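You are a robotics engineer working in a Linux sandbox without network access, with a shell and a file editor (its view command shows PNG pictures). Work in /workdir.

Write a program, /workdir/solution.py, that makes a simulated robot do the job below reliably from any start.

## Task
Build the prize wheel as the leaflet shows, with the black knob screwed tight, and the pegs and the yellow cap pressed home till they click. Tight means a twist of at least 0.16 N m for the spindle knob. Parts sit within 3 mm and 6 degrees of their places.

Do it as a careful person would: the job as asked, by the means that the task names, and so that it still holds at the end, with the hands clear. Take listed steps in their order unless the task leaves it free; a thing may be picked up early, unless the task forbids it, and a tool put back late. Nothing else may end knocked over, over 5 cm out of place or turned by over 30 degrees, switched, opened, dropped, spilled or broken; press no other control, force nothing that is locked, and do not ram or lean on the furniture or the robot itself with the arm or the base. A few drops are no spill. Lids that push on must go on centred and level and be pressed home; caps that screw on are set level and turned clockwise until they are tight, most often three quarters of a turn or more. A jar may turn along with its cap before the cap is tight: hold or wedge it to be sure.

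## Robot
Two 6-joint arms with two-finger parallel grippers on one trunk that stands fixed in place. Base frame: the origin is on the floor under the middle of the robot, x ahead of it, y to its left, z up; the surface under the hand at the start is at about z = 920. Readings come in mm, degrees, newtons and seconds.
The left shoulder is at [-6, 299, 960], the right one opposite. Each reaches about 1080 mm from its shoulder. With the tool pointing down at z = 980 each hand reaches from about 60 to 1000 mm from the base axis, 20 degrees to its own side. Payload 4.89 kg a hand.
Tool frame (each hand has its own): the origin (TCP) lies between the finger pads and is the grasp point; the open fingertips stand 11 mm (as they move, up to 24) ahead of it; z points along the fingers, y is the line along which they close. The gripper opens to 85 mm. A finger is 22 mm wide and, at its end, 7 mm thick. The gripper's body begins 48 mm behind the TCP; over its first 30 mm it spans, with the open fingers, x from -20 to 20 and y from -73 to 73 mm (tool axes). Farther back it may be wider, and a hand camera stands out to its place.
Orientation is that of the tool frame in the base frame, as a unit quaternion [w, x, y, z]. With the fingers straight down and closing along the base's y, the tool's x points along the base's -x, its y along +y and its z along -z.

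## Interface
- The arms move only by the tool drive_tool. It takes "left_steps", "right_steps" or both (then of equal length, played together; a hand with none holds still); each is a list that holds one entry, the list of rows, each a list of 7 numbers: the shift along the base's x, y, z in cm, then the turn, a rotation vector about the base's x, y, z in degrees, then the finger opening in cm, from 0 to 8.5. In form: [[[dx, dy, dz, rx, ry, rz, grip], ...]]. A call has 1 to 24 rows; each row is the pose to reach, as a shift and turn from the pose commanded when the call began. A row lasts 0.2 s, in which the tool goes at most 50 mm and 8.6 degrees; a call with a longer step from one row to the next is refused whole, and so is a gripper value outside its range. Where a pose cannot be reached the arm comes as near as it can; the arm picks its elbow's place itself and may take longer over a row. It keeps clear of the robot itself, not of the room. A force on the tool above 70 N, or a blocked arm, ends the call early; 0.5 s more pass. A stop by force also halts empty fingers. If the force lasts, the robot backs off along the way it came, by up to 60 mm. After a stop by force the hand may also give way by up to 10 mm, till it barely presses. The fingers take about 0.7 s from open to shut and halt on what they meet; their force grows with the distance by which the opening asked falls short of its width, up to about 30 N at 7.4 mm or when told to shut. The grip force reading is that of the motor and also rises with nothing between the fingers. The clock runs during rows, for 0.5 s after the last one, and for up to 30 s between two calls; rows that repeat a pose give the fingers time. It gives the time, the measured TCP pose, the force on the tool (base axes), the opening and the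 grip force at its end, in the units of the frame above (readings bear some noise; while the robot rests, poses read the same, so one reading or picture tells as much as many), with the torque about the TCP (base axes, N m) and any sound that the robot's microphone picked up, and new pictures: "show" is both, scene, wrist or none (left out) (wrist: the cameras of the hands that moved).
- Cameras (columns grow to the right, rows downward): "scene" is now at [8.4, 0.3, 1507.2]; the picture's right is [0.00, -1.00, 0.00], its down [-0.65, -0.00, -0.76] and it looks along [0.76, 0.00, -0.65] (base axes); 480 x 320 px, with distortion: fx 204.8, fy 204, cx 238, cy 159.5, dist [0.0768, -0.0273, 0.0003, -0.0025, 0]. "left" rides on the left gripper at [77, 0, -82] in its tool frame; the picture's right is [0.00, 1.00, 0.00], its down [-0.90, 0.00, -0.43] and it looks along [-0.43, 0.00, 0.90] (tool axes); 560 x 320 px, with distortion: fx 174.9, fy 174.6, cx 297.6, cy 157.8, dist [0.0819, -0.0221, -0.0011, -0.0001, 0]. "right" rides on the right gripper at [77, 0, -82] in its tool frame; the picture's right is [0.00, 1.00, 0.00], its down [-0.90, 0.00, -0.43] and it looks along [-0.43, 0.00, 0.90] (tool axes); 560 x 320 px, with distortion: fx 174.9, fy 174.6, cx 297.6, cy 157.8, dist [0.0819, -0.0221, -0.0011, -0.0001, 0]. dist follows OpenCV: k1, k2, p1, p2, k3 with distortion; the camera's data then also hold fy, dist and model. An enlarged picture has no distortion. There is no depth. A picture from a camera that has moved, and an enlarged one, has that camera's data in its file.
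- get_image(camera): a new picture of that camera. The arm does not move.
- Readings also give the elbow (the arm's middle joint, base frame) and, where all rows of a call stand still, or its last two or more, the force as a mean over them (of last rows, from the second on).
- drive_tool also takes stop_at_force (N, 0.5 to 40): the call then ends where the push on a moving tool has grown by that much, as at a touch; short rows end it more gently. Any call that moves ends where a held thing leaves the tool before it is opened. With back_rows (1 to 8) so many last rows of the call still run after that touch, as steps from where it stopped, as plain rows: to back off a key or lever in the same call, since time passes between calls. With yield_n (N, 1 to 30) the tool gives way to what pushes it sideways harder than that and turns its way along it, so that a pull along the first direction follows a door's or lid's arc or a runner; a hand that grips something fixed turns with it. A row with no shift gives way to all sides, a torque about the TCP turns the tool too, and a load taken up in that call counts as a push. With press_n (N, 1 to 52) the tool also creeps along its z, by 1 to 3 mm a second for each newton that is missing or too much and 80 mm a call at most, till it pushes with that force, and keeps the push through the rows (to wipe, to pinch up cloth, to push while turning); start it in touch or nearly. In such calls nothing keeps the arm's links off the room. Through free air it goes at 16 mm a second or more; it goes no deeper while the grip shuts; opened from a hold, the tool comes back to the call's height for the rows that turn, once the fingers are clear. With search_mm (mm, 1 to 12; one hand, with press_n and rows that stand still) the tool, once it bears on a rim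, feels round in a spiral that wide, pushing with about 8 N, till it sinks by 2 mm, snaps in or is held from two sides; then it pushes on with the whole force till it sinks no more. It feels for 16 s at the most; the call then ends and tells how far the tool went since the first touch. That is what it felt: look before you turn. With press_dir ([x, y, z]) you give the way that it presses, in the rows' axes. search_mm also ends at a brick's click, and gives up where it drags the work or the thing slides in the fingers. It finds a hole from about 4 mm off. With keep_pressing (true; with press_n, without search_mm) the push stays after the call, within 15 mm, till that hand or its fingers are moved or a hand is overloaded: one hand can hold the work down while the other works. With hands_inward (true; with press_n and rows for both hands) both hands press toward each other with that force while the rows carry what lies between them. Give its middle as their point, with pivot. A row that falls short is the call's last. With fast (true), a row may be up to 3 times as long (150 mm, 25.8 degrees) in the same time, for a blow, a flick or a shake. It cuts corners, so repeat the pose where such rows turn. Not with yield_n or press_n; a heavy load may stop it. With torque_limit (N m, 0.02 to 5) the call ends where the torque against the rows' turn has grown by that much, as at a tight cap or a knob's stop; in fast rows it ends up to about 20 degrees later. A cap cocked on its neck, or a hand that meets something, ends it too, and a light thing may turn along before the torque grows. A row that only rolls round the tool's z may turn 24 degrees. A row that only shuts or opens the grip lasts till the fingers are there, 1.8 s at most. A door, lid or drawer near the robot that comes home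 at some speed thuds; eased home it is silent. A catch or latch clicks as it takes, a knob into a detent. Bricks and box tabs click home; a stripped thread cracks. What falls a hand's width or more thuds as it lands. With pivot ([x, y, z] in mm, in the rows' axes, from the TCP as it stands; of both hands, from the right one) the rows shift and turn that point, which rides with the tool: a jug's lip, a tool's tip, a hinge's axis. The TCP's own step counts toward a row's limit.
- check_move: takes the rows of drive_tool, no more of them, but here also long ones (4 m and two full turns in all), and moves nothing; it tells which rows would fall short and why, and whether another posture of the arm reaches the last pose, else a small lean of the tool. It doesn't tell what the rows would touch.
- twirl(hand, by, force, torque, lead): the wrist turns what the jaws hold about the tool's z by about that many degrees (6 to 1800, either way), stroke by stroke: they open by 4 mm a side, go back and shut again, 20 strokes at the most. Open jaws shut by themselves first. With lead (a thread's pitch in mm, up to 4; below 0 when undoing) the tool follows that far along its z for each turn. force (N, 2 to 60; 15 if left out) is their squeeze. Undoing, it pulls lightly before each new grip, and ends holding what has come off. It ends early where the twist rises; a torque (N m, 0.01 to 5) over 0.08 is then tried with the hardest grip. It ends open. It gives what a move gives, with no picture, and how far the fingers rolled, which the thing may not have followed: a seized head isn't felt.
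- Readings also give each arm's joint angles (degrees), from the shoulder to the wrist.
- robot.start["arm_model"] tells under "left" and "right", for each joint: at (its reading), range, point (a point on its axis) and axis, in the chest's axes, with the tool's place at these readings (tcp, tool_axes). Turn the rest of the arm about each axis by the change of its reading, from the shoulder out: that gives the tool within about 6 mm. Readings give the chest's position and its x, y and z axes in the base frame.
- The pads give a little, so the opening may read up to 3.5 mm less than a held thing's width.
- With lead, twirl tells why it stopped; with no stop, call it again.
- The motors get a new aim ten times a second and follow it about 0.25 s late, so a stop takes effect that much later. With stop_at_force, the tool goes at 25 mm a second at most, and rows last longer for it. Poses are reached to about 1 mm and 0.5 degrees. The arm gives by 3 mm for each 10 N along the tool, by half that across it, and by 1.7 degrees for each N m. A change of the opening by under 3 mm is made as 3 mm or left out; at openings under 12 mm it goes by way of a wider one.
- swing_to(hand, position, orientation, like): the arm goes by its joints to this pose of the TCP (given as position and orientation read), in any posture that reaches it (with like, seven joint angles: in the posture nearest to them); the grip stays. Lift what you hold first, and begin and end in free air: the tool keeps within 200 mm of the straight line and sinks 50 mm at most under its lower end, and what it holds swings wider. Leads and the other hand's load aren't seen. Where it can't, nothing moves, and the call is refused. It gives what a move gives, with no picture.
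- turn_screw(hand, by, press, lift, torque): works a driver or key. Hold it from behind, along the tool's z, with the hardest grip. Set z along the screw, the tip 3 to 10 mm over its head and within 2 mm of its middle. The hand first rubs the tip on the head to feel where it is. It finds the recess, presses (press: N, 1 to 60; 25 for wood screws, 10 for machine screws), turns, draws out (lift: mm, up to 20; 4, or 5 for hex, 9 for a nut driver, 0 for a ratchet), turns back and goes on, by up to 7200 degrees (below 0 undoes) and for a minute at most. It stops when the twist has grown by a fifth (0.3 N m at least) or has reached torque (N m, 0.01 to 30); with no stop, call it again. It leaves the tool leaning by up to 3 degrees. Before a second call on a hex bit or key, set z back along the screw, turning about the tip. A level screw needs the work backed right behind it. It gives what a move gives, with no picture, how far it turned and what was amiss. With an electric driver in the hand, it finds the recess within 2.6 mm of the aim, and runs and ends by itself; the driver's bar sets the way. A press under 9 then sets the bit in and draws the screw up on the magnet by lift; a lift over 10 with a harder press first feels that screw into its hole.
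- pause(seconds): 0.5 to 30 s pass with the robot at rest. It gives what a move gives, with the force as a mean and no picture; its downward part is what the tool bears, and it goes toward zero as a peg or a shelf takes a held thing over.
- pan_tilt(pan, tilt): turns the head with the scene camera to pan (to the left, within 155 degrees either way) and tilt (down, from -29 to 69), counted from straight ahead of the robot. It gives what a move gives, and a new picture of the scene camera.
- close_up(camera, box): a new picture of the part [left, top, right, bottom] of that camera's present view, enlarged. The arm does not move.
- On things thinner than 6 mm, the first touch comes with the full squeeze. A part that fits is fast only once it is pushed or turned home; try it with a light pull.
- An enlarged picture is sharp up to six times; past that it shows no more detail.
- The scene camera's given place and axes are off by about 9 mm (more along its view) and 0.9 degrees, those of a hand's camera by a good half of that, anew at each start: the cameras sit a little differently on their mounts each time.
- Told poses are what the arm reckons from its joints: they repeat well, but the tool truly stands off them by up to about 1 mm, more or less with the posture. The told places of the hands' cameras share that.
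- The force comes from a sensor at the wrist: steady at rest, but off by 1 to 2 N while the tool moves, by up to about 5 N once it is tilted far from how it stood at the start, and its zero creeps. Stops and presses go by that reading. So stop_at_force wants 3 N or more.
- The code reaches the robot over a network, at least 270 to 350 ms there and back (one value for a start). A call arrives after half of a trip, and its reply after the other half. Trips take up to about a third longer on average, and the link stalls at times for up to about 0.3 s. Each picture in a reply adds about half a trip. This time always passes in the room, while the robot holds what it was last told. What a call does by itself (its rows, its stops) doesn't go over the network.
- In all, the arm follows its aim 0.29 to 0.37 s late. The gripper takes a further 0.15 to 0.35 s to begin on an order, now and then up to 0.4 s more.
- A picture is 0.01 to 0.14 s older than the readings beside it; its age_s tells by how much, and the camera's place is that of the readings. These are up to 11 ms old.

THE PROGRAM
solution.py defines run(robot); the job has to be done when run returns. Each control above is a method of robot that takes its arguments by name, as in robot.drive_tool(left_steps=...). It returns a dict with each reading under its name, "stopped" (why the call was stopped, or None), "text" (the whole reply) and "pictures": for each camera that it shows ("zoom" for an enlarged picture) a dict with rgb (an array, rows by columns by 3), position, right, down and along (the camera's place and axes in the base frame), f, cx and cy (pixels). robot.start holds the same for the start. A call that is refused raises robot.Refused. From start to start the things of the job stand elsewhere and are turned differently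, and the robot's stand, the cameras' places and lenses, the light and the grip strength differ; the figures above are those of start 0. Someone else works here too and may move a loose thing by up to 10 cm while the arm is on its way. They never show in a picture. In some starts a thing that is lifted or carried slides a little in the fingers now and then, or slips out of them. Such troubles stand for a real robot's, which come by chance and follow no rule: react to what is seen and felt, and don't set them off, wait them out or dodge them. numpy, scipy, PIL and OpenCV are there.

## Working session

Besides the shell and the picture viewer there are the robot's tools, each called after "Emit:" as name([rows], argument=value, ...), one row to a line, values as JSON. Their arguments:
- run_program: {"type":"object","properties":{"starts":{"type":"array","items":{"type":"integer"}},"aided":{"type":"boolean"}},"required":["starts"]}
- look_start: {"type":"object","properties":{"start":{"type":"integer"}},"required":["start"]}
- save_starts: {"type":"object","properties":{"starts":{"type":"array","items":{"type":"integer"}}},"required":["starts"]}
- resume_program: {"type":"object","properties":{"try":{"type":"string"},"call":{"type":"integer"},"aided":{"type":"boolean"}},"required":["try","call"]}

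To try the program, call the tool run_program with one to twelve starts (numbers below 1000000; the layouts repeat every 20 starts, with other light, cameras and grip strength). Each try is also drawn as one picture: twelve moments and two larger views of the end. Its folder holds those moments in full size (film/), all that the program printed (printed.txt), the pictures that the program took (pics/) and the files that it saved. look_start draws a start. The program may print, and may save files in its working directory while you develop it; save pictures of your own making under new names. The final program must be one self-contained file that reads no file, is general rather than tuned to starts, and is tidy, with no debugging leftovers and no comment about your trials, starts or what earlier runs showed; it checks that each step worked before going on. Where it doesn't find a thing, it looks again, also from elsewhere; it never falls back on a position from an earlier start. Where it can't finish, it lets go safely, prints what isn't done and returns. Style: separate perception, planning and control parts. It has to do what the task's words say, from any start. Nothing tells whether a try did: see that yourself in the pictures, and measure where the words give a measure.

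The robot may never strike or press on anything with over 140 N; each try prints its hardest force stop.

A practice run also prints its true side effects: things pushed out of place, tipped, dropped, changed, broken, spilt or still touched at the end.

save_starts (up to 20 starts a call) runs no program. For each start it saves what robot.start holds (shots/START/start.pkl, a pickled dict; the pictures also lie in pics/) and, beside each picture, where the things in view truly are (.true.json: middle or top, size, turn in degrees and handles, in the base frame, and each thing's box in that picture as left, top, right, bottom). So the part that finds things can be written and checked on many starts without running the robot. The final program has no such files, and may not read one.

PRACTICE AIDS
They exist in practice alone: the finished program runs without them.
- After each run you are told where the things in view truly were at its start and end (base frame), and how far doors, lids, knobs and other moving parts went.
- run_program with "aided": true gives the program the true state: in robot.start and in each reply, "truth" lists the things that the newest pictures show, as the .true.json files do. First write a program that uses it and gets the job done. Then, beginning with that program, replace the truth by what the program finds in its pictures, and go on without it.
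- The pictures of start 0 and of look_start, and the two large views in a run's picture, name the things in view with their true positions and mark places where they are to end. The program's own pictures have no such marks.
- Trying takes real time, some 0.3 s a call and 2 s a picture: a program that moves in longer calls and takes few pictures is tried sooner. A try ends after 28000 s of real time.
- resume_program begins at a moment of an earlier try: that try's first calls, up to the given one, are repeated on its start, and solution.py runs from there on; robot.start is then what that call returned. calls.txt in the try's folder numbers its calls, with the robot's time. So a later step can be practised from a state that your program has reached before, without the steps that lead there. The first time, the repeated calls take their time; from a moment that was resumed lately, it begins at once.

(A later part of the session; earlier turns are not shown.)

```bash
cd /workdir; ls; wc -l src/*.py; cat mk.sh; cat dev/summ.py; grep -n "facing" src/*.py
```

```text
__pycache__
a.png
b.png
c.png
dev
m_scene.png
mk.sh
mo.py
mont.py
pics
runs
shots
solution.py
src
start0
tab.py
    94 src/00_head.py
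   115 src/10_shapes.py
   129 src/15_kit.py
   212 src/20_fit.py
   412 src/30_find.py
   223 src/40_world.py
    83 src/50_reach.py
   322 src/55_plan.py
   159 src/60_arm.py
   630 src/70_job.py
  2379 total
#!/bin/bash
cd /workdir; if [ "$1" = final ]; then cat src/*.py > solution.py; elif [ "$1" = inject ]; then cat src/*.py dev/logger.py dev/inject.py > solution.py; else cat src/*.py dev/logger.py > solution.py; fi; python -m py_compile solution.py && wc -l solution.py
"""summ.py runprefix : true end poses against their places, clicks, twists, setbacks"""
import sys,glob,pickle,re,numpy as np
np.set_printoptions(suppress=True,legacy='1.25')
for d in sorted(sum((glob.glob('/workdir/runs/%s*'%a) for a in sys.argv[1:]),[])):
    try: st,log,notes=pickle.load(open(d+'/log2.pkl','rb'))
    except Exception as e: print(d,e); continue
    L=open(d+'/trace.txt').read().split('\n')
    clicks=[re.search(r"press_n': ([\d.]+)",l)[1][:-2] if 'press_n' in l else '?' for l in L if re.search(r'(snap|click)\s*$',l)]
    heard=[(i+1,r['heard']) for i,(n,k,r,last) in enumerate(log) if r.get('heard') and str(r['heard']) not in('snap',)]
    tw=[re.search(r'Mz (\S+)',l)[1] for l in L if 'tighten/roll' in l and 'Mz' in l]
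    aims=[]
    for l in L:
        m=re.search(r'fit fit_held (\w+)',l)
        if m: kind=m[1]
        if '> plan_grip' in l: pass
        if '> aim' in l: aims.append(kind[:2])
    print(d.split('/')[-1],'t',log[-1][3]['t'],'clicks',*clicks,'| Mz',*tw,'| aims',''.join(a[0] for a in aims),'| searches',sum('search_mm' in l for l in L),'| heard',[h for h in heard if h[1]!='thud'])
    ev=[re.sub(r'!!! SETBACK |### |the |has |out of the fingers','',l) for l in L if 'SETBACK' in l or '###' in l]
    ev=[e for i,e in enumerate(ev) if not ('slipped' in e and i and 'DROP' in ev[i-1]) and not ('SOFT' in e and i and 'SOFT' in ev[i-1])]
    if ev: print('    ',' | '.join(ev))
    seen={}
    for n,k,r,last in log:
        for t in r.get('truth') or []:
            if t['name'] in('pointer arrow','pointer cap','pointer post','painted wheel'): seen[t['name']]=t
    if seen: print('    ',*['%s %s tilt %s'%(n.split()[1],t['centre'],t['tilt']) for n,t in seen.items()])
src/30_find.py:112:def facing(wheel, other):
src/40_world.py:124:        return Thing(WHEEL, facing(pose, before[0] if before else self.built[0].pose))
src/70_job.py:171:        world.loose[0].pose = facing(world.loose[0].pose, match.pose)
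src/70_job.py:572:            thing.pose = facing(thing.pose, carrier.pose)
```

```bash
cd /workdir; cat src/70_job.py
```

```text
# ======================================================================================
# The job
# ======================================================================================

PITCH = 1.25            # of the spindle's thread
TIGHT = 0.25            # N m to which the knob is screwed, well over the 0.16 asked for
CALIBRATION_VIEWS = [dict(distance=225, aim=(-0.3, 0)),
                     dict(distance=225, yaw=-70, aim=(-0.3, 0.3)),
                     dict(distance=245, tilt=28, aim=(-0.05, 0)),
                     dict(distance=225, yaw=70, aim=(-0.3, -0.3))]


def around(point, reach):
    return point + reach * np.array([X + Y, X - Y, Y - X, -X - Y])


class Mover:
    """Moves one arm at a time over the board, and watches what it holds."""

    def __init__(self, robot):
        self.robot, self.world = robot, World()
        self.arms = {side: Arm(robot, side) for side in ("left", "right")}
        self.arm = self.arms["left"]    # the one at work; the other is parked
        self.holding = None             # the part in the fingers, with its pose in the tool frame
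        self.held_width = 0.0
        self.held_at = None             # where it was last known to be in them
        self.lost_at = None             # about where a part has left them unasked

    def travel(self, goal, opening=None):
        """Takes the working hand to a pose, over everything on the board."""
        arm = self.arm
        load = gripper_points(round(arm.width))
        if self.holding:
            load = np.vstack([load, self.holding.points])
        stopped = arm.move(*route(arm.reach, arm.aim, goal, self.world.ceiling(), load),
                           opening=opening, step=30.0 if self.holding else 45.0)
        self.check_hold()
        if stopped:
            raise Setback("the hand was stopped on its way")

    def look_from(self, target, distance, **how):
        self.travel(vantage(self.arm.reach, self.arm.camera, target, distance, **how), OPEN)

    def park(self):
        base = self.arm.reach.base
        self.travel(Pose(base + [385, 150 * np.sign(base[1]), 160], DOWN), OPEN)

    def check_hold(self):
        arm, held = self.arm, self.holding
        if not held:
            return
        if arm.let_slip or abs(arm.width - self.held_width) > 2.5:
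            arm.set_opening(0.0)
            self.held_width = arm.width
            if arm.width > 0.6 * held.kind.width:
                raise Setback(f"the {held.kind.name} has shifted in the fingers")
            self.give_up_hold((self.held_at + arm.pose.p) / 2)
            raise Setback(f"the {held.kind.name} has slipped out of the fingers")
        self.held_at = arm.pose.p

    def give_up_hold(self, near):
        """Lets go of a part whose place is not known for sure."""
        self.world.strays.add(self.holding.kind)
        self.lost_at = np.r_[near[:2], self.world.level]
        self.let_go()

    def let_go(self):
        """Opens the fingers a little, and lifts them clear."""
        self.arm.set_opening(min(self.arm.width + 11, OPEN))
        self.holding = None
        self.lift_clear()

    def lift_clear(self):
        arm = self.arm
        lowest = arm.aim.place(gripper_points(round(arm.width)))[:, 2].min()
        rise = max(self.world.ceiling() + 15 - lowest, 0)
        arm.move(arm.aim.shifted(min(rise, 30) * Z), arm.reach.drawn_in(arm.aim.shifted(rise * Z)),
                 step=20.0)

    def lift(self, height):
        """Raises the held part, but never by force."""
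        arm, kind = self.arm, self.holding.kind
        arm.unload()
        stuck = height > 0 and arm.move(arm.aim.shifted(height * Z), step=5.0, stop_at_force=10.0)
        self.check_hold()
        if stuck:
            arm.unload()
            self.give_up_hold(arm.pose.p)
            raise Setback(f"the {kind.name} is stuck")

    def lower(self, height, step):
        """Lowers the hand by a height, until it touches; returns whether it did."""
        touched = height > 0 and self.arm.move(self.arm.aim.shifted(-height * Z), step=step,
                                               stop_at_force=6.0)
        self.check_hold()
        return bool(touched)

    def push(self, force, **options):
        self.arm.press(force, **options)
        self.check_hold()


class Finder(Mover):
    """Finds the kit and its parts with the cameras."""

    def __init__(self, robot):
        super().__init__(robot)
        self.levels = {}            # the board's height as each calibrated hand measures it
        self.oriented = False       # whether the working hand has its own measure of the plinth
        self.surveys = Counter()    # how often each stretch of the bench was looked over

    def use(self, side):
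        """Puts that arm to work, with its camera calibrated and its own measure of the plinth."""
        if self.arm.side != side:
            self.park()
            self.arm, self.oriented = self.arms[side], False
        if side not in self.levels:
            self.calibrate()
        self.world.level = self.levels[side]
        if self.world.built and not self.oriented:
            plinth = self.world.built[0]
            self.world.shift(plinth, Pose([*plinth.pose.p[:2], self.world.level], plinth.pose.R))
            self.look_from(plinth.pose.place(25 * X + 30 * Z), 250)
            self.inspect()
        self.oriented = True

    def usable_sides(self):
        """A camera can only be calibrated while the wheel is level and its place is known."""
        wheel_astray = WHEEL in self.world.strays and not self.world.part(WHEEL)
        return [side for side in self.arms if side in self.levels or not wheel_astray]

    def nearest_side(self, point):
        return min(self.usable_sides(),
                   key=lambda side: level_distance(self.arms[side].reach.base, point))

    def scan_bench(self):
        """A view of the head's camera in which the wheel and the plinth show."""
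        for pan, tilt, reach in ((0, 38, 560), (0, 40, 900), (25, 38, 560), (-25, 38, 560)):
            lens = self.robot.pan_tilt(pan=pan, tilt=tilt)["pictures"]["scene"]
            ahead = turn(pan * Z) @ (750 * X) + BENCH_LEVEL * Z
            view = View(enlarge(self.robot, "scene", lens, View(lens).told,
                                ahead + reach * np.array([Y, -Y]), 60))
            if spot_wheel(view, BENCH_LEVEL) and spot_plinth(view, BENCH_LEVEL):
                return view
        raise Setback("the kit is not to be seen")

    def find_kit(self):
        world = self.world
        for self.arm in self.arms.values():
            self.park()
        scene = self.scan_bench()
        world.loose = [Thing(WHEEL, spot_wheel(scene, BENCH_LEVEL))]
        self.arm = self.arms[self.nearest_side(world.loose[0].pose.p)]
        self.use(self.arm.side)
        rough = spot_plinth(scene, world.level)
        for yaw in (0, 60, -60):
            self.look_from(rough.p, 260, yaw=yaw)
            view = self.arm.look(around(rough.p, 110), 15)
            plate = spot_plinth(view, world.level)
            match = plate and fit_plinth(view, plate)
            if match and match.support > 0.6:
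                break
        else:
            raise Setback("the plinth is not to be seen")
        board, length, width = spot_board(scene, world.level, rough.p)
        world.board = (board.shifted(plate.p - rough.p), length, width)
        world.built = [Thing(PLINTH, match.pose)]
        world.holders = [Thing(PLINTH, match.pose)]
        world.loose[0].pose = facing(world.loose[0].pose, match.pose)

    def calibrate(self):
        """Measures how the working hand's camera sits on its mount, by four views of the wheel."""
        arm, world = self.arm, self.world
        wheel = next((thing for thing in world.built + world.loose if thing.kind is WHEEL), None)
        if not wheel:
            raise Setback("the wheel is not to be seen")
        riders = [thing.body for thing in world.riders(wheel)]
        if wheel in world.loose:
            self.look_from(wheel.pose.p, 295, aim=(-0.3, 0))
            view = arm.look(around(wheel.pose.p, 170))
            rough = spot_wheel(view, world.level)
            if not rough:
                raise Setback("the wheel is not to be seen")
            pose = fit_wheel(view, rough, heights=range(-10, 41, 8)).pose
            wheel.pose, world.level = Pose.upright(pose.p, pose.yaw), pose.p[2]
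        views, matches = [], []
        for how in CALIBRATION_VIEWS:
            self.look_from(wheel.pose.place(10 * Z), **how)
            views.append(arm.look(wheel.points, 14))
            matches.append(fit_wheel(views[-1], wheel.pose, riders, (-8, -4, 0, 4, 8)))
            if matches[-1].support < 0.55:
                raise Setback("the wheel is not where it was")
        mount, pose, disagreement = calibrate(views, matches, wheel.pose)
        if disagreement > 1.0:
            raise Setback("the views of the wheel disagree")
        arm.mount = mount
        self.levels[arm.side] = pose.p[2] - (wheel.pose.p[2] - world.level)
        if wheel in world.loose:
            wheel.pose = Pose.upright(pose.p, pose.yaw)

    def survey(self, spot, **how):
        self.look_from(spot, 275, aim=(-0.3, 0), **how)
        self.world.notice(self.arm.look(around(spot, 150), 10))

    def search(self, kind):
        """Looks the bench over, from ever other places, until a part of that kind is known."""
        world = self.world
        board, length, width = world.board
        halves = [(way * length / 4, 0) for way in (-1, 1)]
        thirds = [(way * length / 3, 0) for way in (-1, 0, 1)]
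        before, behind = ([(x, y) for x, _ in thirds] for y in (-width / 2 - 90, width / 2))
        for places, yaw in ((halves, 0), (thirds, 150), (before, 0), (thirds, -75), (thirds, 75),
                            (behind, 90)):
            spots = {place: board.place([*place, 0]) for place in places}
            for place in sorted(places, key=lambda place: (
                    self.surveys[place], level_distance(spots[place], self.arm.aim.p))):
                if any(thing.kind is kind for thing in world.loose):
                    return
                self.use(self.nearest_side(spots[place]))
                self.survey(spots[place], yaw=yaw)
                self.surveys[place] += 1
            if not any(thing.kind is kind for thing in world.loose):
                world.strays.add(kind)
        if not any(thing.kind is kind for thing in world.loose):
            raise Setback(f"no {kind.name} is to be seen")

    def inspect(self):
        """Looks at what is built, and follows the plinth and the wheel; returns the view."""
        world = self.world
        plinth, wheel = world.built[0], world.part(WHEEL)
        view = self.arm.look(np.vstack([thing.points for thing in world.built]), 5)
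        match = refine(view, *plinth.body, TURNING, world.bodies(plinth), reach=3)
        if match.support > 0.6:
            world.shift(plinth, match.pose)
        if wheel:
            pose = follow_sectors(view, wheel.pose)
            for reach in (3.0, 1.6):
                match = refine(view, WHEEL.shape, pose, TURNING, world.bodies(wheel), reach=reach)
                pose = match.pose
            if match.support > 0.6:
                world.shift(wheel, pose)
        return view

    def measure(self, thing):
        """Takes a close look at a loose part, and notes its exact pose."""
        world = self.world
        pose = world.see_closely(self.arm.look(thing.points, 6), thing)
        if not pose:
            world.loose.remove(thing)
            world.ruled_out.append(thing)
            world.notice(self.arm.look(around(thing.centre, 70), 15))
            raise Setback(f"the {thing.kind.name} is not where it was")
        world.place(thing, pose)


class Fetcher(Finder):
    """Takes parts up, and sets right those that have fallen or shifted."""

    def __init__(self, robot):
        super().__init__(robot)
        self.failed = []            # the grips that have failed in the present step
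        self.looks = 0              # how often a fallen part was looked at in it

    def plan(self, step, thing, sides):
        def surcharge(grip):
            alike = sum(other.side == grip.side and abs(wrap(other.yaw - grip.yaw, 180)) < 20
                        for other in self.failed)
            return 3.0 * alike + 1.5 * (grip.side != self.arm.side)

        reaches = {side: self.arms[side].reach for side in sides}
        return plan_grip(self.world, step, thing, reaches, surcharge)

    def choose(self, step):
        """The part to take for a step, and the grip if there is one."""
        world = self.world
        self.search(step.kind)
        things = sorted((thing for thing in world.loose if thing.kind is step.kind),
                        key=lambda thing: (thing.score < 0.5, not thing.set_down,
                                           level_distance(thing.centre, world.built[0].pose.p)))
        for thing in things:
            grip = self.plan(step, thing, self.usable_sides())
            if grip:
                return thing, grip
        return things[0], None

    def approach(self, step):
        """Brings the open hand over a part and measures that from there; returns part and grip."""
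        world, kind = self.world, step.kind
        thing, grip = self.choose(step)
        for _ in range(5):
            self.use(grip.side if grip else self.nearest_side(thing.centre))
            if grip and grip.direct:
                hand = grip.hand(thing, world.ground(thing))
                self.travel(hand.shifted(look_rise(kind) * Z), grip.opening(kind))
            else:
                self.look_at(thing)
            expected = thing.centre
            world.notice(self.arm.look(around(thing.centre, 70), 15))
            if thing in world.loose and level_distance(thing.centre, expected) < 15:
                break
            thing, grip = self.choose(step)
        self.measure(thing)
        return thing, grip

    def look_at(self, thing):
        """Takes the hand to where its camera has a close view of a part, past the plinth."""
        reach, distance = self.arm.reach, 210 if thing.kind is WHEEL else 145
        poses = [vantage(reach, self.arm.camera, thing.centre, distance, yaw, aim=(-0.45, 0))
                 for yaw in (0, 45, -45, 90, -90, 135, -135)]
        self.travel(clearest_view(self.world, thing, self.arm.camera, poses, self.looks), OPEN)
        self.looks += 1

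    def reach_for(self, thing, grip, ground):
        """Lowers the open fingers round a part; close over the ground they go by touch."""
        arm, hand, opening = self.arm, grip.hand(thing, ground), grip.opening(thing.kind)
        tips, shut_tips = (hand.place(gripper_points(round(width)))[:, 2].min()
                           for width in (opening, grip.width(thing.kind)))
        self.travel(hand.shifted((thing.points[:, 2].max() + 6 - tips) * Z), opening)
        overshoot = tips - ground + 2.5 if shut_tips < ground + 2 else 0.0
        step = 3.0 if overshoot else 5.0
        if arm.move(hand.shifted(-overshoot * Z), step=step, stop_at_force=5.0):
            if arm.pose.p[2] > hand.p[2] + 2.5:
                self.lift_clear()
                raise Setback(f"the fingers met something on the way to the {thing.kind.name}")
            arm.move(Pose([*hand.p[:2], arm.pose.p[2] + TIP_CLEARANCE + tips - shut_tips], hand.R))

    def take(self, step, thing, grip=None):
        """Closes the fingers on a measured part; returns the grip, which may be a better one."""
        arm, world, kind = self.arm, self.world, step.kind
        ground, bodies = world.ground(thing), world.obstacles(thing)
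        if not (grip and grip.direct and thing.stands
                and access(thing, grip, arm.reach, ground, bodies) < 7):
            grip = self.plan(step, thing, [arm.side])
        if not grip:
            raise Setback(f"the {kind.name} is out of reach or hemmed in")
        self.failed.append(grip)
        self.reach_for(thing, grip, ground)
        arm.set_opening(0.0)
        world.loose.remove(thing)
        if abs(arm.width - grip.width(kind)) > 4.5:
            self.let_go()
            raise Setback(f"the fingers have missed the {kind.name}")
        self.failed.pop()
        self.holding = Thing(kind, between_pads(kind, arm.pose.inverse() @ thing.pose))
        self.held_width, self.held_at = arm.width, arm.pose.p
        return grip

    def measure_held(self, view):
        """Notes where the held part sits in the fingers; returns whether it has slid in them."""
        arm, held = self.arm, self.holding
        match = fit_held(view, held.kind, arm.pose, held.pose)
        pose, pads = arm.pose.inverse() @ match.pose, pad_middle(held.kind.width)
        change = pose @ held.pose.inverse()
        if match.support > 0.45:
            held.pose = pose
        return match.support < 0.25 or (match.support > 0.45 and (
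            np.linalg.norm(change.place(pads) - pads) > 2.5 or change.lean > 8))

    def set_down(self):
        """Stands the held part on a free spot of the board."""
        arm, world, held = self.arm, self.world, self.holding
        if not by_its_ends(held.pose):
            self.measure_held(arm.look(arm.pose.place(held.points), 8))
        hand = plan_rest(world, arm.reach, held, arm.width + 14, arm.aim.p)
        if not hand:
            raise Setback(f"there is no room for the {held.kind.name}")
        self.travel(hand.shifted(14 * Z))
        self.lower(22, step=2.0)
        arm.unload()
        thing = Thing(held.kind, arm.pose @ held.pose)
        if thing.pose.lean < 20:
            thing.pose = Pose.upright([*thing.pose.p[:2], world.level], thing.pose.yaw)
            thing.set_down = True
        world.strays.add(held.kind)
        world.add(thing)
        self.let_go()

    def fetch(self, step):
        """Takes up a part for the step in a grip that will do to seat it."""
        for _ in range(4):
            grip = self.take(step, *self.approach(step))
            self.lift(24)
            if grip.direct:
                return
            self.set_down()
        raise Setback(f"the {step.kind.name} won't stand")

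    def follow_up(self, step):
        """Looks for a lost part. If it rests on its own place, grips it and returns its seat."""
        arm, world = self.arm, self.world
        spot, self.lost_at = self.lost_at, None
        arm.move(arm.reach.drawn_in(arm.aim.shifted(100 * Z)))
        self.look_from(seat_pose(world, step).p + step.kind.height * Z, 200, aim=(-0.45, 0))
        self.inspect()
        seat = seat_pose(world, step)
        view = arm.look(around(seat.p + step.depth / 2 * Z, step.kind.shape.hull.max() + 5), 15)
        pose = fit_on_seat(view, step, seat, world.bodies())
        if not pose:
            self.survey(spot)
            return None
        thing = Thing(step.kind, Pose.upright(pose.p, pose.yaw))
        world.loose = [other for other in world.loose
                       if level_distance(other.centre, thing.centre) > 10] + [thing]
        self.lost_at = spot
        if not self.take(step, thing).direct:
            raise Setback(f"the {step.kind.name} has to be taken anew")
        self.lost_at = None
        return Pose([*pose.p[:2], seat.p[2]], thing.pose.R)


class Builder(Fetcher):
    """Puts the parts in their places."""

    def __init__(self, robot):
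        super().__init__(robot)
        self.regrips = 0            # in the present step

    def aim(self, step):
        """Holds the part over its place and measures both; returns the pose to seat it in."""
        arm, world, held = self.arm, self.world, self.holding
        cost, spin = plan_spin(world, step, arm.reach, held.pose)
        if cost == np.inf:
            raise Setback(f"the hand can't bring the {step.kind.name} to its place")
        seat, carrier = seat_pose(world, step, spin), world.part(step.carrier)
        entry = seat.shifted(step.depth * Z)
        rise = peek_rise(step, entry, held.pose.local(arm.camera.p))
        self.travel(arm.reach.drawn_in(entry.shifted(rise * Z) @ held.pose.inverse()))
        view = arm.look(np.vstack([arm.pose.place(held.points), around(entry.p, 6)]), 4)
        if self.measure_held(view) and self.regrips < 2:
            raise Setback(f"the {step.kind.name} has slid in the fingers")
        blockers = [*world.bodies(carrier), (step.kind.shape, arm.pose @ held.pose)]
        match = fit_entry(view, carrier, step, blockers)
        if match.support < 0.45:
            return seat
        if carrier.kind is WHEEL:
            world.shift(carrier, Pose(carrier.pose.p, match.pose.R))
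        return seat.shifted(match.pose.place(step.seat + step.depth * Z) - entry.p)

    def gap(self, seat):
        """How far the held part is above its seat."""
        return (self.arm.pose @ self.holding.pose).p[2] - seat.p[2]

    def slide_on(self, step, seat):
        """Lowers a loosely fitting part to its seat, feeling for the way where it catches."""
        self.lower(self.gap(seat) - step.depth + 5, step=2.0)
        for _ in range(4):
            if self.gap(seat) < step.depth - 3.5:
                self.lower(self.gap(seat) + 4, step=4.0)
            before = self.gap(seat)
            if before < 1.5:
                return True
            self.push(9.0)
            if self.gap(seat) > before - 2:
                if self.gap(seat) < 4.5:
                    return True
                self.push(10.0, search_mm=3.0)
            self.arm.unload()
        return self.gap(seat) < 4.5

    def click_in(self, step, seat):
        """Sets a part in its hole or on its pin and presses on it; returns whether it went in."""
        self.lower(self.gap(seat) - step.depth + 8, step=1.5)
        self.push(14.0)
        wheel_gives = 2.3 * (step.carrier is WHEEL)
        if not self.arm.clicked and self.gap(seat) > step.depth - 2 - wheel_gives:
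            return False
        for force in (19.0, 24.0, 30.0, 38.0):
            if not self.arm.clicked:
                self.push(force)
        return True

    def press_home(self, thing):
        """Presses on a part's top with the shut fingers until it clicks."""
        arm, top = self.arm, thing.pose.place(thing.kind.height * Z)
        hands = [Pose(top + fingertip(0) * Z, hand_rotation(yaw)) for yaw in range(0, 360, 15)]
        _, hand = cheapest([(strain(arm.reach, hand, 30), hand) for hand in hands],
                           lambda hand: crowding(hand, 0, self.world.bodies(thing)))
        if not hand:
            return False
        self.travel(hand.shifted(16 * Z), 0.0)
        arm.tare()
        there = self.lower(20, step=2.0)
        for force in (24.0, 32.0, 42.0, 52.0):
            if there and not arm.clicked:
                self.push(force)
        arm.unload()
        home = arm.clicked or (there and -3 < arm.pose.p[2] - hand.p[2] < 0.8)
        self.lift_clear()
        return home

    def screw_on(self, step, seat):
        """Sets the knob on the thread and turns it clockwise in strokes, until it is tight."""
        arm = self.arm
        self.lower(self.gap(seat) - step.depth + 9, step=2.0)
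        self.push(6.0)
        if self.gap(seat) > step.depth - 2.5:
            self.push(8.0, search_mm=2.5)
        if self.gap(seat) > step.depth - 2.5:
            return False
        for _ in range(14):
            swing = min(arm.reach.posture(arm.aim).roll + arm.reach.roll_limit - 22, 300)
            stopped = arm.roll(-swing, -PITCH * swing / 360, torque_limit=0.12)
            if stopped and self.gap(seat) < 3 and self.tighten():
                return True
            self.regrip(arm.reach.roll_limit - 8)
        return False

    def regrip(self, roll):
        """Takes the knob anew, with the arm's last joint at that angle."""
        arm = self.arm
        arm.set_opening(KNOB.width + 10)
        arm.roll(roll - arm.reach.posture(arm.aim).roll)
        arm.tare()
        arm.set_opening(0.0)
        self.check_hold()

    def tighten(self):
        """Twists the knob slowly; returns whether it bears a twist that counts as tight."""
        arm = self.arm
        self.regrip(40)
        for _ in range(2):
            missing = TIGHT - arm.twist
            if missing > 0.02:
                stopped = arm.roll(-30, row=2.0, torque_limit=max(missing, 0.1))
                if "torque" not in str(stopped):
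                    return False
        return True

    def insert(self, step, seat=None):
        """Seats the held part; seat is given where that already rests on its place."""
        arm, kind = self.arm, step.kind
        way = self.screw_on if kind is KNOB else self.click_in if step.clicks else self.slide_on
        for _ in range(3):
            if not seat:
                seat = self.aim(step)
                over = seat.shifted((step.depth + 3) * Z)
                arm.move(over @ self.holding.pose.inverse(), step=15.0)
                arm.tare()
            if way(step, seat):
                return seat
            self.lift(step.depth + 13 - self.gap(seat))
            seat = None
        raise Setback(f"the {kind.name} won't go in")

    def square_wheel(self, seat):
        """Turns the wheel by the held peg to stand as in the leaflet; returns the peg's pose."""
        arm, world = self.arm, self.world
        wheel, plinth = world.part(WHEEL), world.built[0]
        start = wheel.pose.local(seat.p)
        by = np.clip(wrap(plinth.pose.yaw - wheel.pose.yaw), -15, 15)
        world.shift(wheel, Pose.upright(wheel.pose.p, wheel.pose.yaw + by))
        goal, now = wheel.pose.place(start), (arm.pose @ self.holding.pose).p
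        arm.move(arm.aim.shifted((goal - now) * [1, 1, 0] + 1.5 * Z), step=2.0)
        return Pose(goal, seat.R)

    def finish(self, step, seat):
        """Lets go of the seated part, and checks that it is home."""
        arm, world, kind = self.arm, self.world, step.kind
        arm.unload()
        if step.carrier is WHEEL and arm.clicked:
            seat = self.square_wheel(seat)
        self.let_go()
        carrier = world.part(step.carrier)
        yaw = seat.yaw if kind is WHEEL else carrier.pose.yaw
        thing = Thing(kind, Pose.upright(seat.p, yaw), carrier=carrier)
        home = not step.clicks or arm.clicked or self.press_home(thing)
        world.built.append(thing)
        view = self.inspect()
        if kind is WHEEL:
            thing.pose = facing(thing.pose, carrier.pose)
        match = refine(view, *thing.body, TURNING if kind.period else ON_LEVEL,
                       world.bodies(thing), reach=3)
        shown = match.support > (0.4 if arm.clicked else 0.6)
        if not (home and shown and level_distance(match.pose.p, thing.pose.p) < 4):
            world.built.remove(thing)
            world.strays.add(kind)
            self.lost_at = np.r_[seat.p[:2], world.level]
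            raise Setback(f"the {kind.name} is not home")

    def mount(self, step):
        """One go at a step, from wherever the last go has ended."""
        if self.holding:
            self.regrips += 1
            self.lift(step.depth + 13 - self.gap(seat_pose(self.world, step)))
            self.set_down()
        seat = None if self.lost_at is None else self.follow_up(step)
        if not seat:
            self.fetch(step)
        self.finish(step, self.insert(step, seat))

    def build(self):
        persist(self.find_kit, goes=3)
        for step in STEPS:
            self.failed, self.looks, self.regrips = [], 0, 0
            for arm in self.arms.values():
                arm.clicked = False
            persist(self.mount, step, goes=12)
        self.park()

    def stand_back(self):
        """Puts down what is held, and takes the hand away."""
        with suppress(Setback):
            if self.holding:
                self.lift(24)
                self.set_down()
        with suppress(Setback):
            if not self.holding:
                self.park()


def persist(action, *arguments, goes):
    for _ in range(goes - 1):
        try:
            return action(*arguments)
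        except Setback as setback:
            print(f"Setback: {setback}.")
    return action(*arguments)


def run(robot):
    builder = Builder(robot)
    try:
        builder.build()
        print("The prize wheel is built.")
    except Exception as trouble:
        left = [step.kind.name for step in STEPS[max(len(builder.world.built) - 1, 0):]]
        print(f"Stopped: {trouble}. Not done: {', '.join(left) or 'taking the hands away'}.")
        builder.stand_back()
```

```bash
cd /workdir; sed -n 60,175p src/30_find.py; echo ......; sed -n 1,223p src/40_world.py
```

```text
    points = np.stack([radii * np.cos(angles), radii * np.sin(angles), 10 + 0 * radii], -1)
    pixels = view.project(pose.place(points))
    sectors = np.round(np.degrees(angles) / 60).astype(int) % 6
    return sum(sample(view.colours[colour], pixels)[(sectors == k) & view.contains(pixels)].sum()
               for k, colour in enumerate(SECTORS)) / angles.size


def spot_wheel(view, level):
    """The wheel's rough pose, from its colours; good to a half turn. None if it doesn't show."""
    poses = []
    for pixels in blobs(view.colours["blue"], 12):
        sector = view.on_level(pixels, level + 10).mean(0) - 10 * Z
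        poses += [Pose.upright(sector - turn((yaw + 120) * Z) @ (52 * X), yaw)
                  for yaw in range(0, 360, 10)]
    shares = [sector_share(view, pose) for pose in poses]
    return poses[int(np.argmax(shares))] if poses and max(shares) > 0.4 else None


def spot_leaning_wheel(view, level):
    """Rough poses of the wheel that put the rim of its painted face where the picture has it."""
    painted = np.max([view.colours[colour] for colour in SECTORS], 0)
    painted = cv2.morphologyEx(painted, cv2.MORPH_CLOSE, np.ones((9, 9), np.uint8))
    pixels = max(blobs(painted, 2000), key=len, default=None)
    if pixels is None:
        return []
    rim = cv2.convexHull(pixels)[:, 0]
    rays = view.on_level(rim, level) - view.camera.p

    def misfit(values):
        centre, axis = values[:3] - view.camera.p, unit(np.r_[values[3:], 1])
        spots = rays * (centre @ axis / (rays @ axis))[:, None]
        return np.linalg.norm(spots - centre, axis=1) - 76.8

    poses = []
    for slope in 0.6 * np.array([X, Y, -X, -Y]):
        start = np.r_[view.on_level(pixels.mean(0), level + 40), slope[:2]]
        values = least_squares(misfit, start, loss="cauchy", max_nfev=60).x
        face = Pose(values[:3], tipping(np.r_[values[3:], 1]))
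        turned = [face @ Pose.upright(-10 * Z, yaw) for yaw in range(0, 180, 6)]
        pose = max(turned, key=lambda pose: sector_share(view, pose))
        if sector_share(view, pose) > 0.4 and pose.p[2] > level - 30:
            poses.append(pose)
    return poses


def follow_sectors(view, pose):
    """The wheel's pose, turned until its colours lie as in the picture."""
    turns = np.arange(-60, 60.1, 1.0)
    shares = np.array([sector_share(view, pose @ Pose.upright(0 * Z, by)) for by in turns])
    return pose @ Pose.upright(0 * Z, turns[shares >= 0.97 * shares.max()].mean())


def facing(wheel, other):
    """Of the two poses of the wheel that look alike, the one that is turned more like another."""
    return wheel @ Pose.upright(0 * Z, 180 * (abs(wrap(wheel.yaw - other.yaw)) > 90))


def fit_wheel(view, rough, riders=(), heights=(0,)):
    """The wheel's pose in all six freedoms, from a rough one; riders are the bodies on it."""
    def carried(pose):
        return [(shape, pose @ rough.inverse() @ place) for shape, place in riders]

    matches = []
    for height in heights:
        pose = rough.shifted(unit(view.camera.p - rough.p) * height)
        pose = follow_sectors(view, best_start(view, WHEEL.shape, [pose], grid(16, 2), 2)[0])
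        pose = refine(view, WHEEL.shape, pose, (9, 9, 9, 0, 0, 9), carried(pose), reach=3).pose
        matches.append(refine(view, WHEEL.shape, pose, FREE, carried(pose)))
    return best_match(matches)


def spot_plinth(view, level):
    """The rough pose of the plinth's base plate (middle, x along it), or None."""
    found = []
    for pixels in blobs(view.colours["black"], 60):
        pose, length, width = level_rectangle(view, pixels, level + 12)
        found.append((abs(length - 190) / 190 + abs(width - 120) / 120, pose.shifted(-12 * Z)))
    miss, pose = min(found, key=lambda entry: entry[0], default=(9, None))
    return pose if miss < 0.45 else None


def fit_plinth(view, plate):
    """The plinth's pose, from the rough one of its base plate."""
    matches = []
    for way in (0, 180):
        poses = [plate @ Pose.upright([0, 0, 0], way + by) @ Pose(-29 * X) for by in (-3, 0, 3)]
        pose, _ = best_start(view, PLINTH.shape, poses, grid(15, 1.5), 1.5)
        pose = refine(view, PLINTH.shape, pose, TURNING, reach=3).pose
        matches.append(refine(view, PLINTH.shape, pose, TURNING))
    return best_match(matches)


def spot_board(view, level, inside):
    """The board that bears a point: its pose (x along it, y away from the robot) and its size."""
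    wood = cv2.morphologyEx(view.colours["wood"], cv2.MORPH_CLOSE, np.ones((3, 3), np.uint8))
    target = view.project(inside)
    nearest = min(blobs(wood, 60), key=lambda p: np.linalg.norm(p - target, axis=1).min())
    pose, length, width = level_rectangle(view, nearest, level)
    return pose @ Pose.upright(0 * Z, 180 * (pose.R[:, 1] @ pose.p < 0)), length, width


@dataclass(eq=False)
class Thing:
    kind: Kind
    pose: Pose
    score: float = 1.0
    carrier: "Thing" = None     # what it is built on
    set_down: bool = False      # whether it stands where a hand has put it

    @property
    def body(self):
        return self.kind.shape, self.pose

    @property
    def centre(self):
        return self.pose.place(self.kind.middle)
......


class World:
    """What is known of the bench: the board, what is built so far, and what still lies about."""

    def __init__(self):
        self.level = BENCH_LEVEL
        self.board = None           # pose, length, width
        self.built, self.loose, self.holders = [], [], []
        self.strays = set()         # the kinds that may lie anywhere and any way up
        self.ruled_out = []         # what seemed to be a part, until it was seen from close by

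    def part(self, kind):
        """The built part of that kind, or None."""
        return next((thing for thing in self.built if thing.kind is kind), None)

    def holder_of(self, thing):
        return next((holder for holder in self.holders if holder.kind is thing.kind
                     and level_distance(holder.pose.p, thing.pose.p) < 8), None)

    def is_settled(self, thing):
        """Whether a loose part stands as it was laid out or put down, and has not fallen."""
        return bool(thing.kind not in self.strays or thing.set_down
                    or (thing.stands and self.holder_of(thing)))

    def riders(self, carrier):
        return [thing for thing in self.built if thing.carrier is carrier]

    def bodies(self, without=None):
        return [thing.body for thing in self.built + self.loose if thing is not without]

    def obstacles(self, thing=None):
        """What a hand that takes the part keeps clear of, with what may stand round the board."""
        pose, length, width = self.board
        fences = [Block(rectangle(200, width, way * (length / 2 + 250)), -20, 70)
                  for way in (-1, 1)]
        fences.append(Block(rectangle(length, 200, 0, width / 2 + 270), -20, 400))
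        if thing and thing.centre[2] < self.level:
            fences.append(Block(rectangle(length / 2, width / 2), -20, 0))
        own = thing and self.holder_of(thing)
        holders = [(other.kind.holder, other.pose) for other in self.holders if other is not own]
        return self.bodies(thing) + holders + [(Shape([fence]), pose) for fence in fences]

    def ceiling(self):
        """A height that clears everything on the board."""
        tops = [thing.points[:, 2].max() for thing in self.built + self.loose]
        return max([self.level + PLINTH.height, *tops]) + 16

    def beyond_board(self, point):
        """How far a point lies outside the board's outline (negative: inside)."""
        pose, length, width = self.board
        return float((np.abs(pose.local(point)[:2]) - [length / 2, width / 2]).max())

    def before_board(self, point):
        """Whether a point lies on the bare strip of bench between the board and the robot."""
        pose, length, width = self.board
        x, y, _ = pose.local(point)
        return abs(x) < length / 2 and -250 < y + width / 2 < 0

    def faces(self):
        """The level faces that a part can lie on, from the top down.

        Each is its height and a function that tells how far a point lies outside its outline.
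        """
        def face(thing):
            plate = thing.kind.shape.solids[0]
            return (thing.pose.p[2] + plate.high,
                    lambda point: plate.sideways(thing.pose.local(point)))

        faces = [face(thing) for thing in self.built + self.loose
                 if thing.kind in (WHEEL, PLINTH) and thing.pose.lean < 8]
        faces.append((self.level, self.beyond_board))
        faces.append((self.level - BOARD_THICKNESS, lambda point: -np.inf))
        return sorted(faces, key=lambda entry: -entry[0])

    def ground(self, thing):
        """The height of the face under a part."""
        under = [height for height, outside in self.faces()
                 if height < thing.centre[2] - 1 and outside(thing.centre) < 0]
        return max(under, default=thing.pose.p[2])

    def grounds_seen(self, view, pixel):
        """The heights of the faces on which a part at that pixel may lie."""
        for height, outside in self.faces():
            if outside(view.on_level(pixel, height + 7)) < 3:
                yield height
            if outside(view.on_level(pixel, height)) < -15:
                return

    def shift(self, thing, pose):
        """Moves a built part, with all that it carries."""
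        for rider in self.riders(thing):
            self.shift(rider, pose @ thing.pose.inverse() @ rider.pose)
        thing.pose = pose

    def place(self, thing, pose):
        """Notes a better pose for a loose part, and for the holder that it sits in."""
        holder = self.holder_of(thing) if thing.kind not in self.strays else None
        thing.pose = pose
        if holder and level_distance(holder.pose.p, pose.p) < 12:
            holder.pose = Pose.upright([*pose.p[:2], self.level], pose.yaw)

    def add(self, thing):
        kind = thing.kind
        if (kind.holder and kind not in self.strays and not self.holder_of(thing)
                and sum(holder.kind is kind for holder in self.holders) < in_kit(kind)):
            self.holders.append(Thing(kind, Pose.upright([*thing.pose.p[:2], self.level],
                                                         thing.pose.yaw)))
        self.loose.append(thing)

    def see_wheel(self, view):
        """The loose wheel as a picture shows it, or None."""
        before = [thing.pose for thing in self.loose if thing.kind is WHEEL]
        roughs = [spot_wheel(view, self.level)]
        if WHEEL in self.strays:
            roughs += spot_leaning_wheel(view, self.level) + before
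        matches = [fit_wheel(view, rough) for rough in roughs if rough]
        best = best_match(matches)
        if not best or best.support < 0.6:
            return None
        pose = best.pose
        if WHEEL not in self.strays or (pose.lean < 2 and abs(pose.p[2] - self.level) < 3):
            pose = Pose.upright([*pose.p[:2], self.level], pose.yaw)
        return Thing(WHEEL, facing(pose, before[0] if before else self.built[0].pose))

    def explain(self, view, pixels, kinds, blockers):
        """The small part of one of the kinds that a patch shows, or None."""
        spot = view.on_level(pixels.mean(0), self.level + 15)
        on_board = self.beyond_board(spot) < 25
        things = [explain_standing(view, pixels, kind, self.level, blockers)
                  for kind in kinds if on_board]
        best = clearest(thing for thing in things if thing and self.is_credible(thing, 0.43)
                        and (thing.kind not in self.strays or self.holder_of(thing)))
        settled = silhouette(view, [thing.body for thing in self.loose if self.is_settled(thing)
                                    and (thing.score > 0.6 or thing.kind not in self.strays)])
        if ((best and best.score > 0.6) or settled[pixels[:, 1], pixels[:, 0]].mean() > 0.5
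                or not (on_board or self.before_board(spot))):
            return best
        things = [explain_fallen(view, pixels, kind, ground, blockers) for kind in kinds
                  if kind in self.strays for ground in self.grounds_seen(view, pixels.mean(0))]
        least = 0.53 if kinds[0].colour == "grey" else 0.4     # much else is grey, too
        things = [thing for thing in things if thing and self.is_credible(thing, least)
                  and unhidden(view, thing.points, view.hand).mean() > 0.75]
        return clearest([best, *things])

    def is_credible(self, thing, least):
        """Whether a find scores enough; that is more where one like it was ruled out before."""
        doubts = sum(other.kind is thing.kind and np.linalg.norm(other.centre - thing.centre) < 15
                     for other in self.ruled_out)
        return thing.score > least + 0.05 * doubts

    def see_small_parts(self, view, known):
        """The small parts that a picture shows, beside the known things or on them."""
        wanted = {step.kind for step in STEPS[len(self.built) - 1:]}
        blockers, things, distinct = [thing.body for thing in known], [], []
        for colour in COLOURS:
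            kinds = [kind for kind in SMALL_PARTS if kind.colour == colour and kind in wanted]
            fallen = any(kind in self.strays for kind in kinds)
            for pixels in patches(view, self.level, known, colour, fallen) if kinds else ():
                things.append(self.explain(view, pixels, kinds, blockers))
        for thing in sorted(filter(None, things), key=lambda thing: -thing.score):
            if all(level_distance(thing.centre, other.centre) > 12 for other in distinct):
                distinct.append(thing)
        return distinct

    def see_parts(self, view):
        """The loose parts that a picture shows."""
        wheel = None if self.part(WHEEL) else self.see_wheel(view)
        found = [wheel] if wheel else []
        for old in self.loose:
            if old.set_down and old.kind is not WHEEL:
                match = fit_resting(view, old, [self.level], self.bodies(old), reach=9)
                if match.support > 0.5:
                    found.append(Thing(old.kind, match.pose, set_down=True))
        unseen_wheel = [] if wheel else [thing for thing in self.loose if thing.kind is WHEEL]
        return found + self.see_small_parts(view, self.built + found + unseen_wheel)

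    def see_closely(self, view, thing):
        """A loose part's exact pose from a close view, or None if the part isn't there."""
        kind, holder, blockers = thing.kind, self.holder_of(thing), self.bodies(thing)
        if not self.is_settled(thing):
            for other in self.see_parts(view):
                if other.kind is kind and level_distance(other.centre, thing.centre) < 15:
                    return other.pose
            match = best_match(fit_fallen(view, kind, pose, self.ground(thing), blockers)
                               for pose in (thing.pose, end_for_end(kind, thing.pose)))
            return match.pose if match.support > 0.6 else None
        blockers += [(kind.holder, holder.pose)] if holder else []
        match = fit_resting(view, thing, {self.level, self.level + kind.raised}, blockers)
        return match.pose if match.support > 0.5 else None

    def notice(self, view):
        """Brings the loose parts in line with a picture."""
        found, unseen = self.see_parts(view), []
        for old in list(self.loose):
            new = next((thing for thing in found if thing.kind is old.kind
                        and level_distance(thing.centre, old.centre) < 10), None)
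            if new:
                found.remove(new)
                self.place(old, new.pose)
                old.score, old.set_down = new.score, new.set_down
            elif self.is_gone(view, old):
                self.loose.remove(old)
            else:
                unseen.append(old)
        for thing in found:
            self.add(thing)
        for old in unseen:
            if self.is_surplus(old):
                self.loose.remove(old)

    def is_surplus(self, thing):
        """Whether the kit's parts of its kind have all been seen about as clearly elsewhere."""
        others = [other for other in self.loose + self.built
                  if other.kind is thing.kind and other is not thing
                  and other.score > min(thing.score - 0.1, 0.6)]
        return len(others) >= in_kit(thing.kind)

    def is_gone(self, view, thing):
        """Whether the picture shows the part's place clearly, and not the part."""
        top = thing.points[thing.points[:, 2] > thing.points[:, 2].max() - 3]
        return (unhidden(view, top, [*self.bodies(thing), *view.hand]).all()
                and colour_share(view, thing.kind.colour, *thing.body) < 0.04)
```

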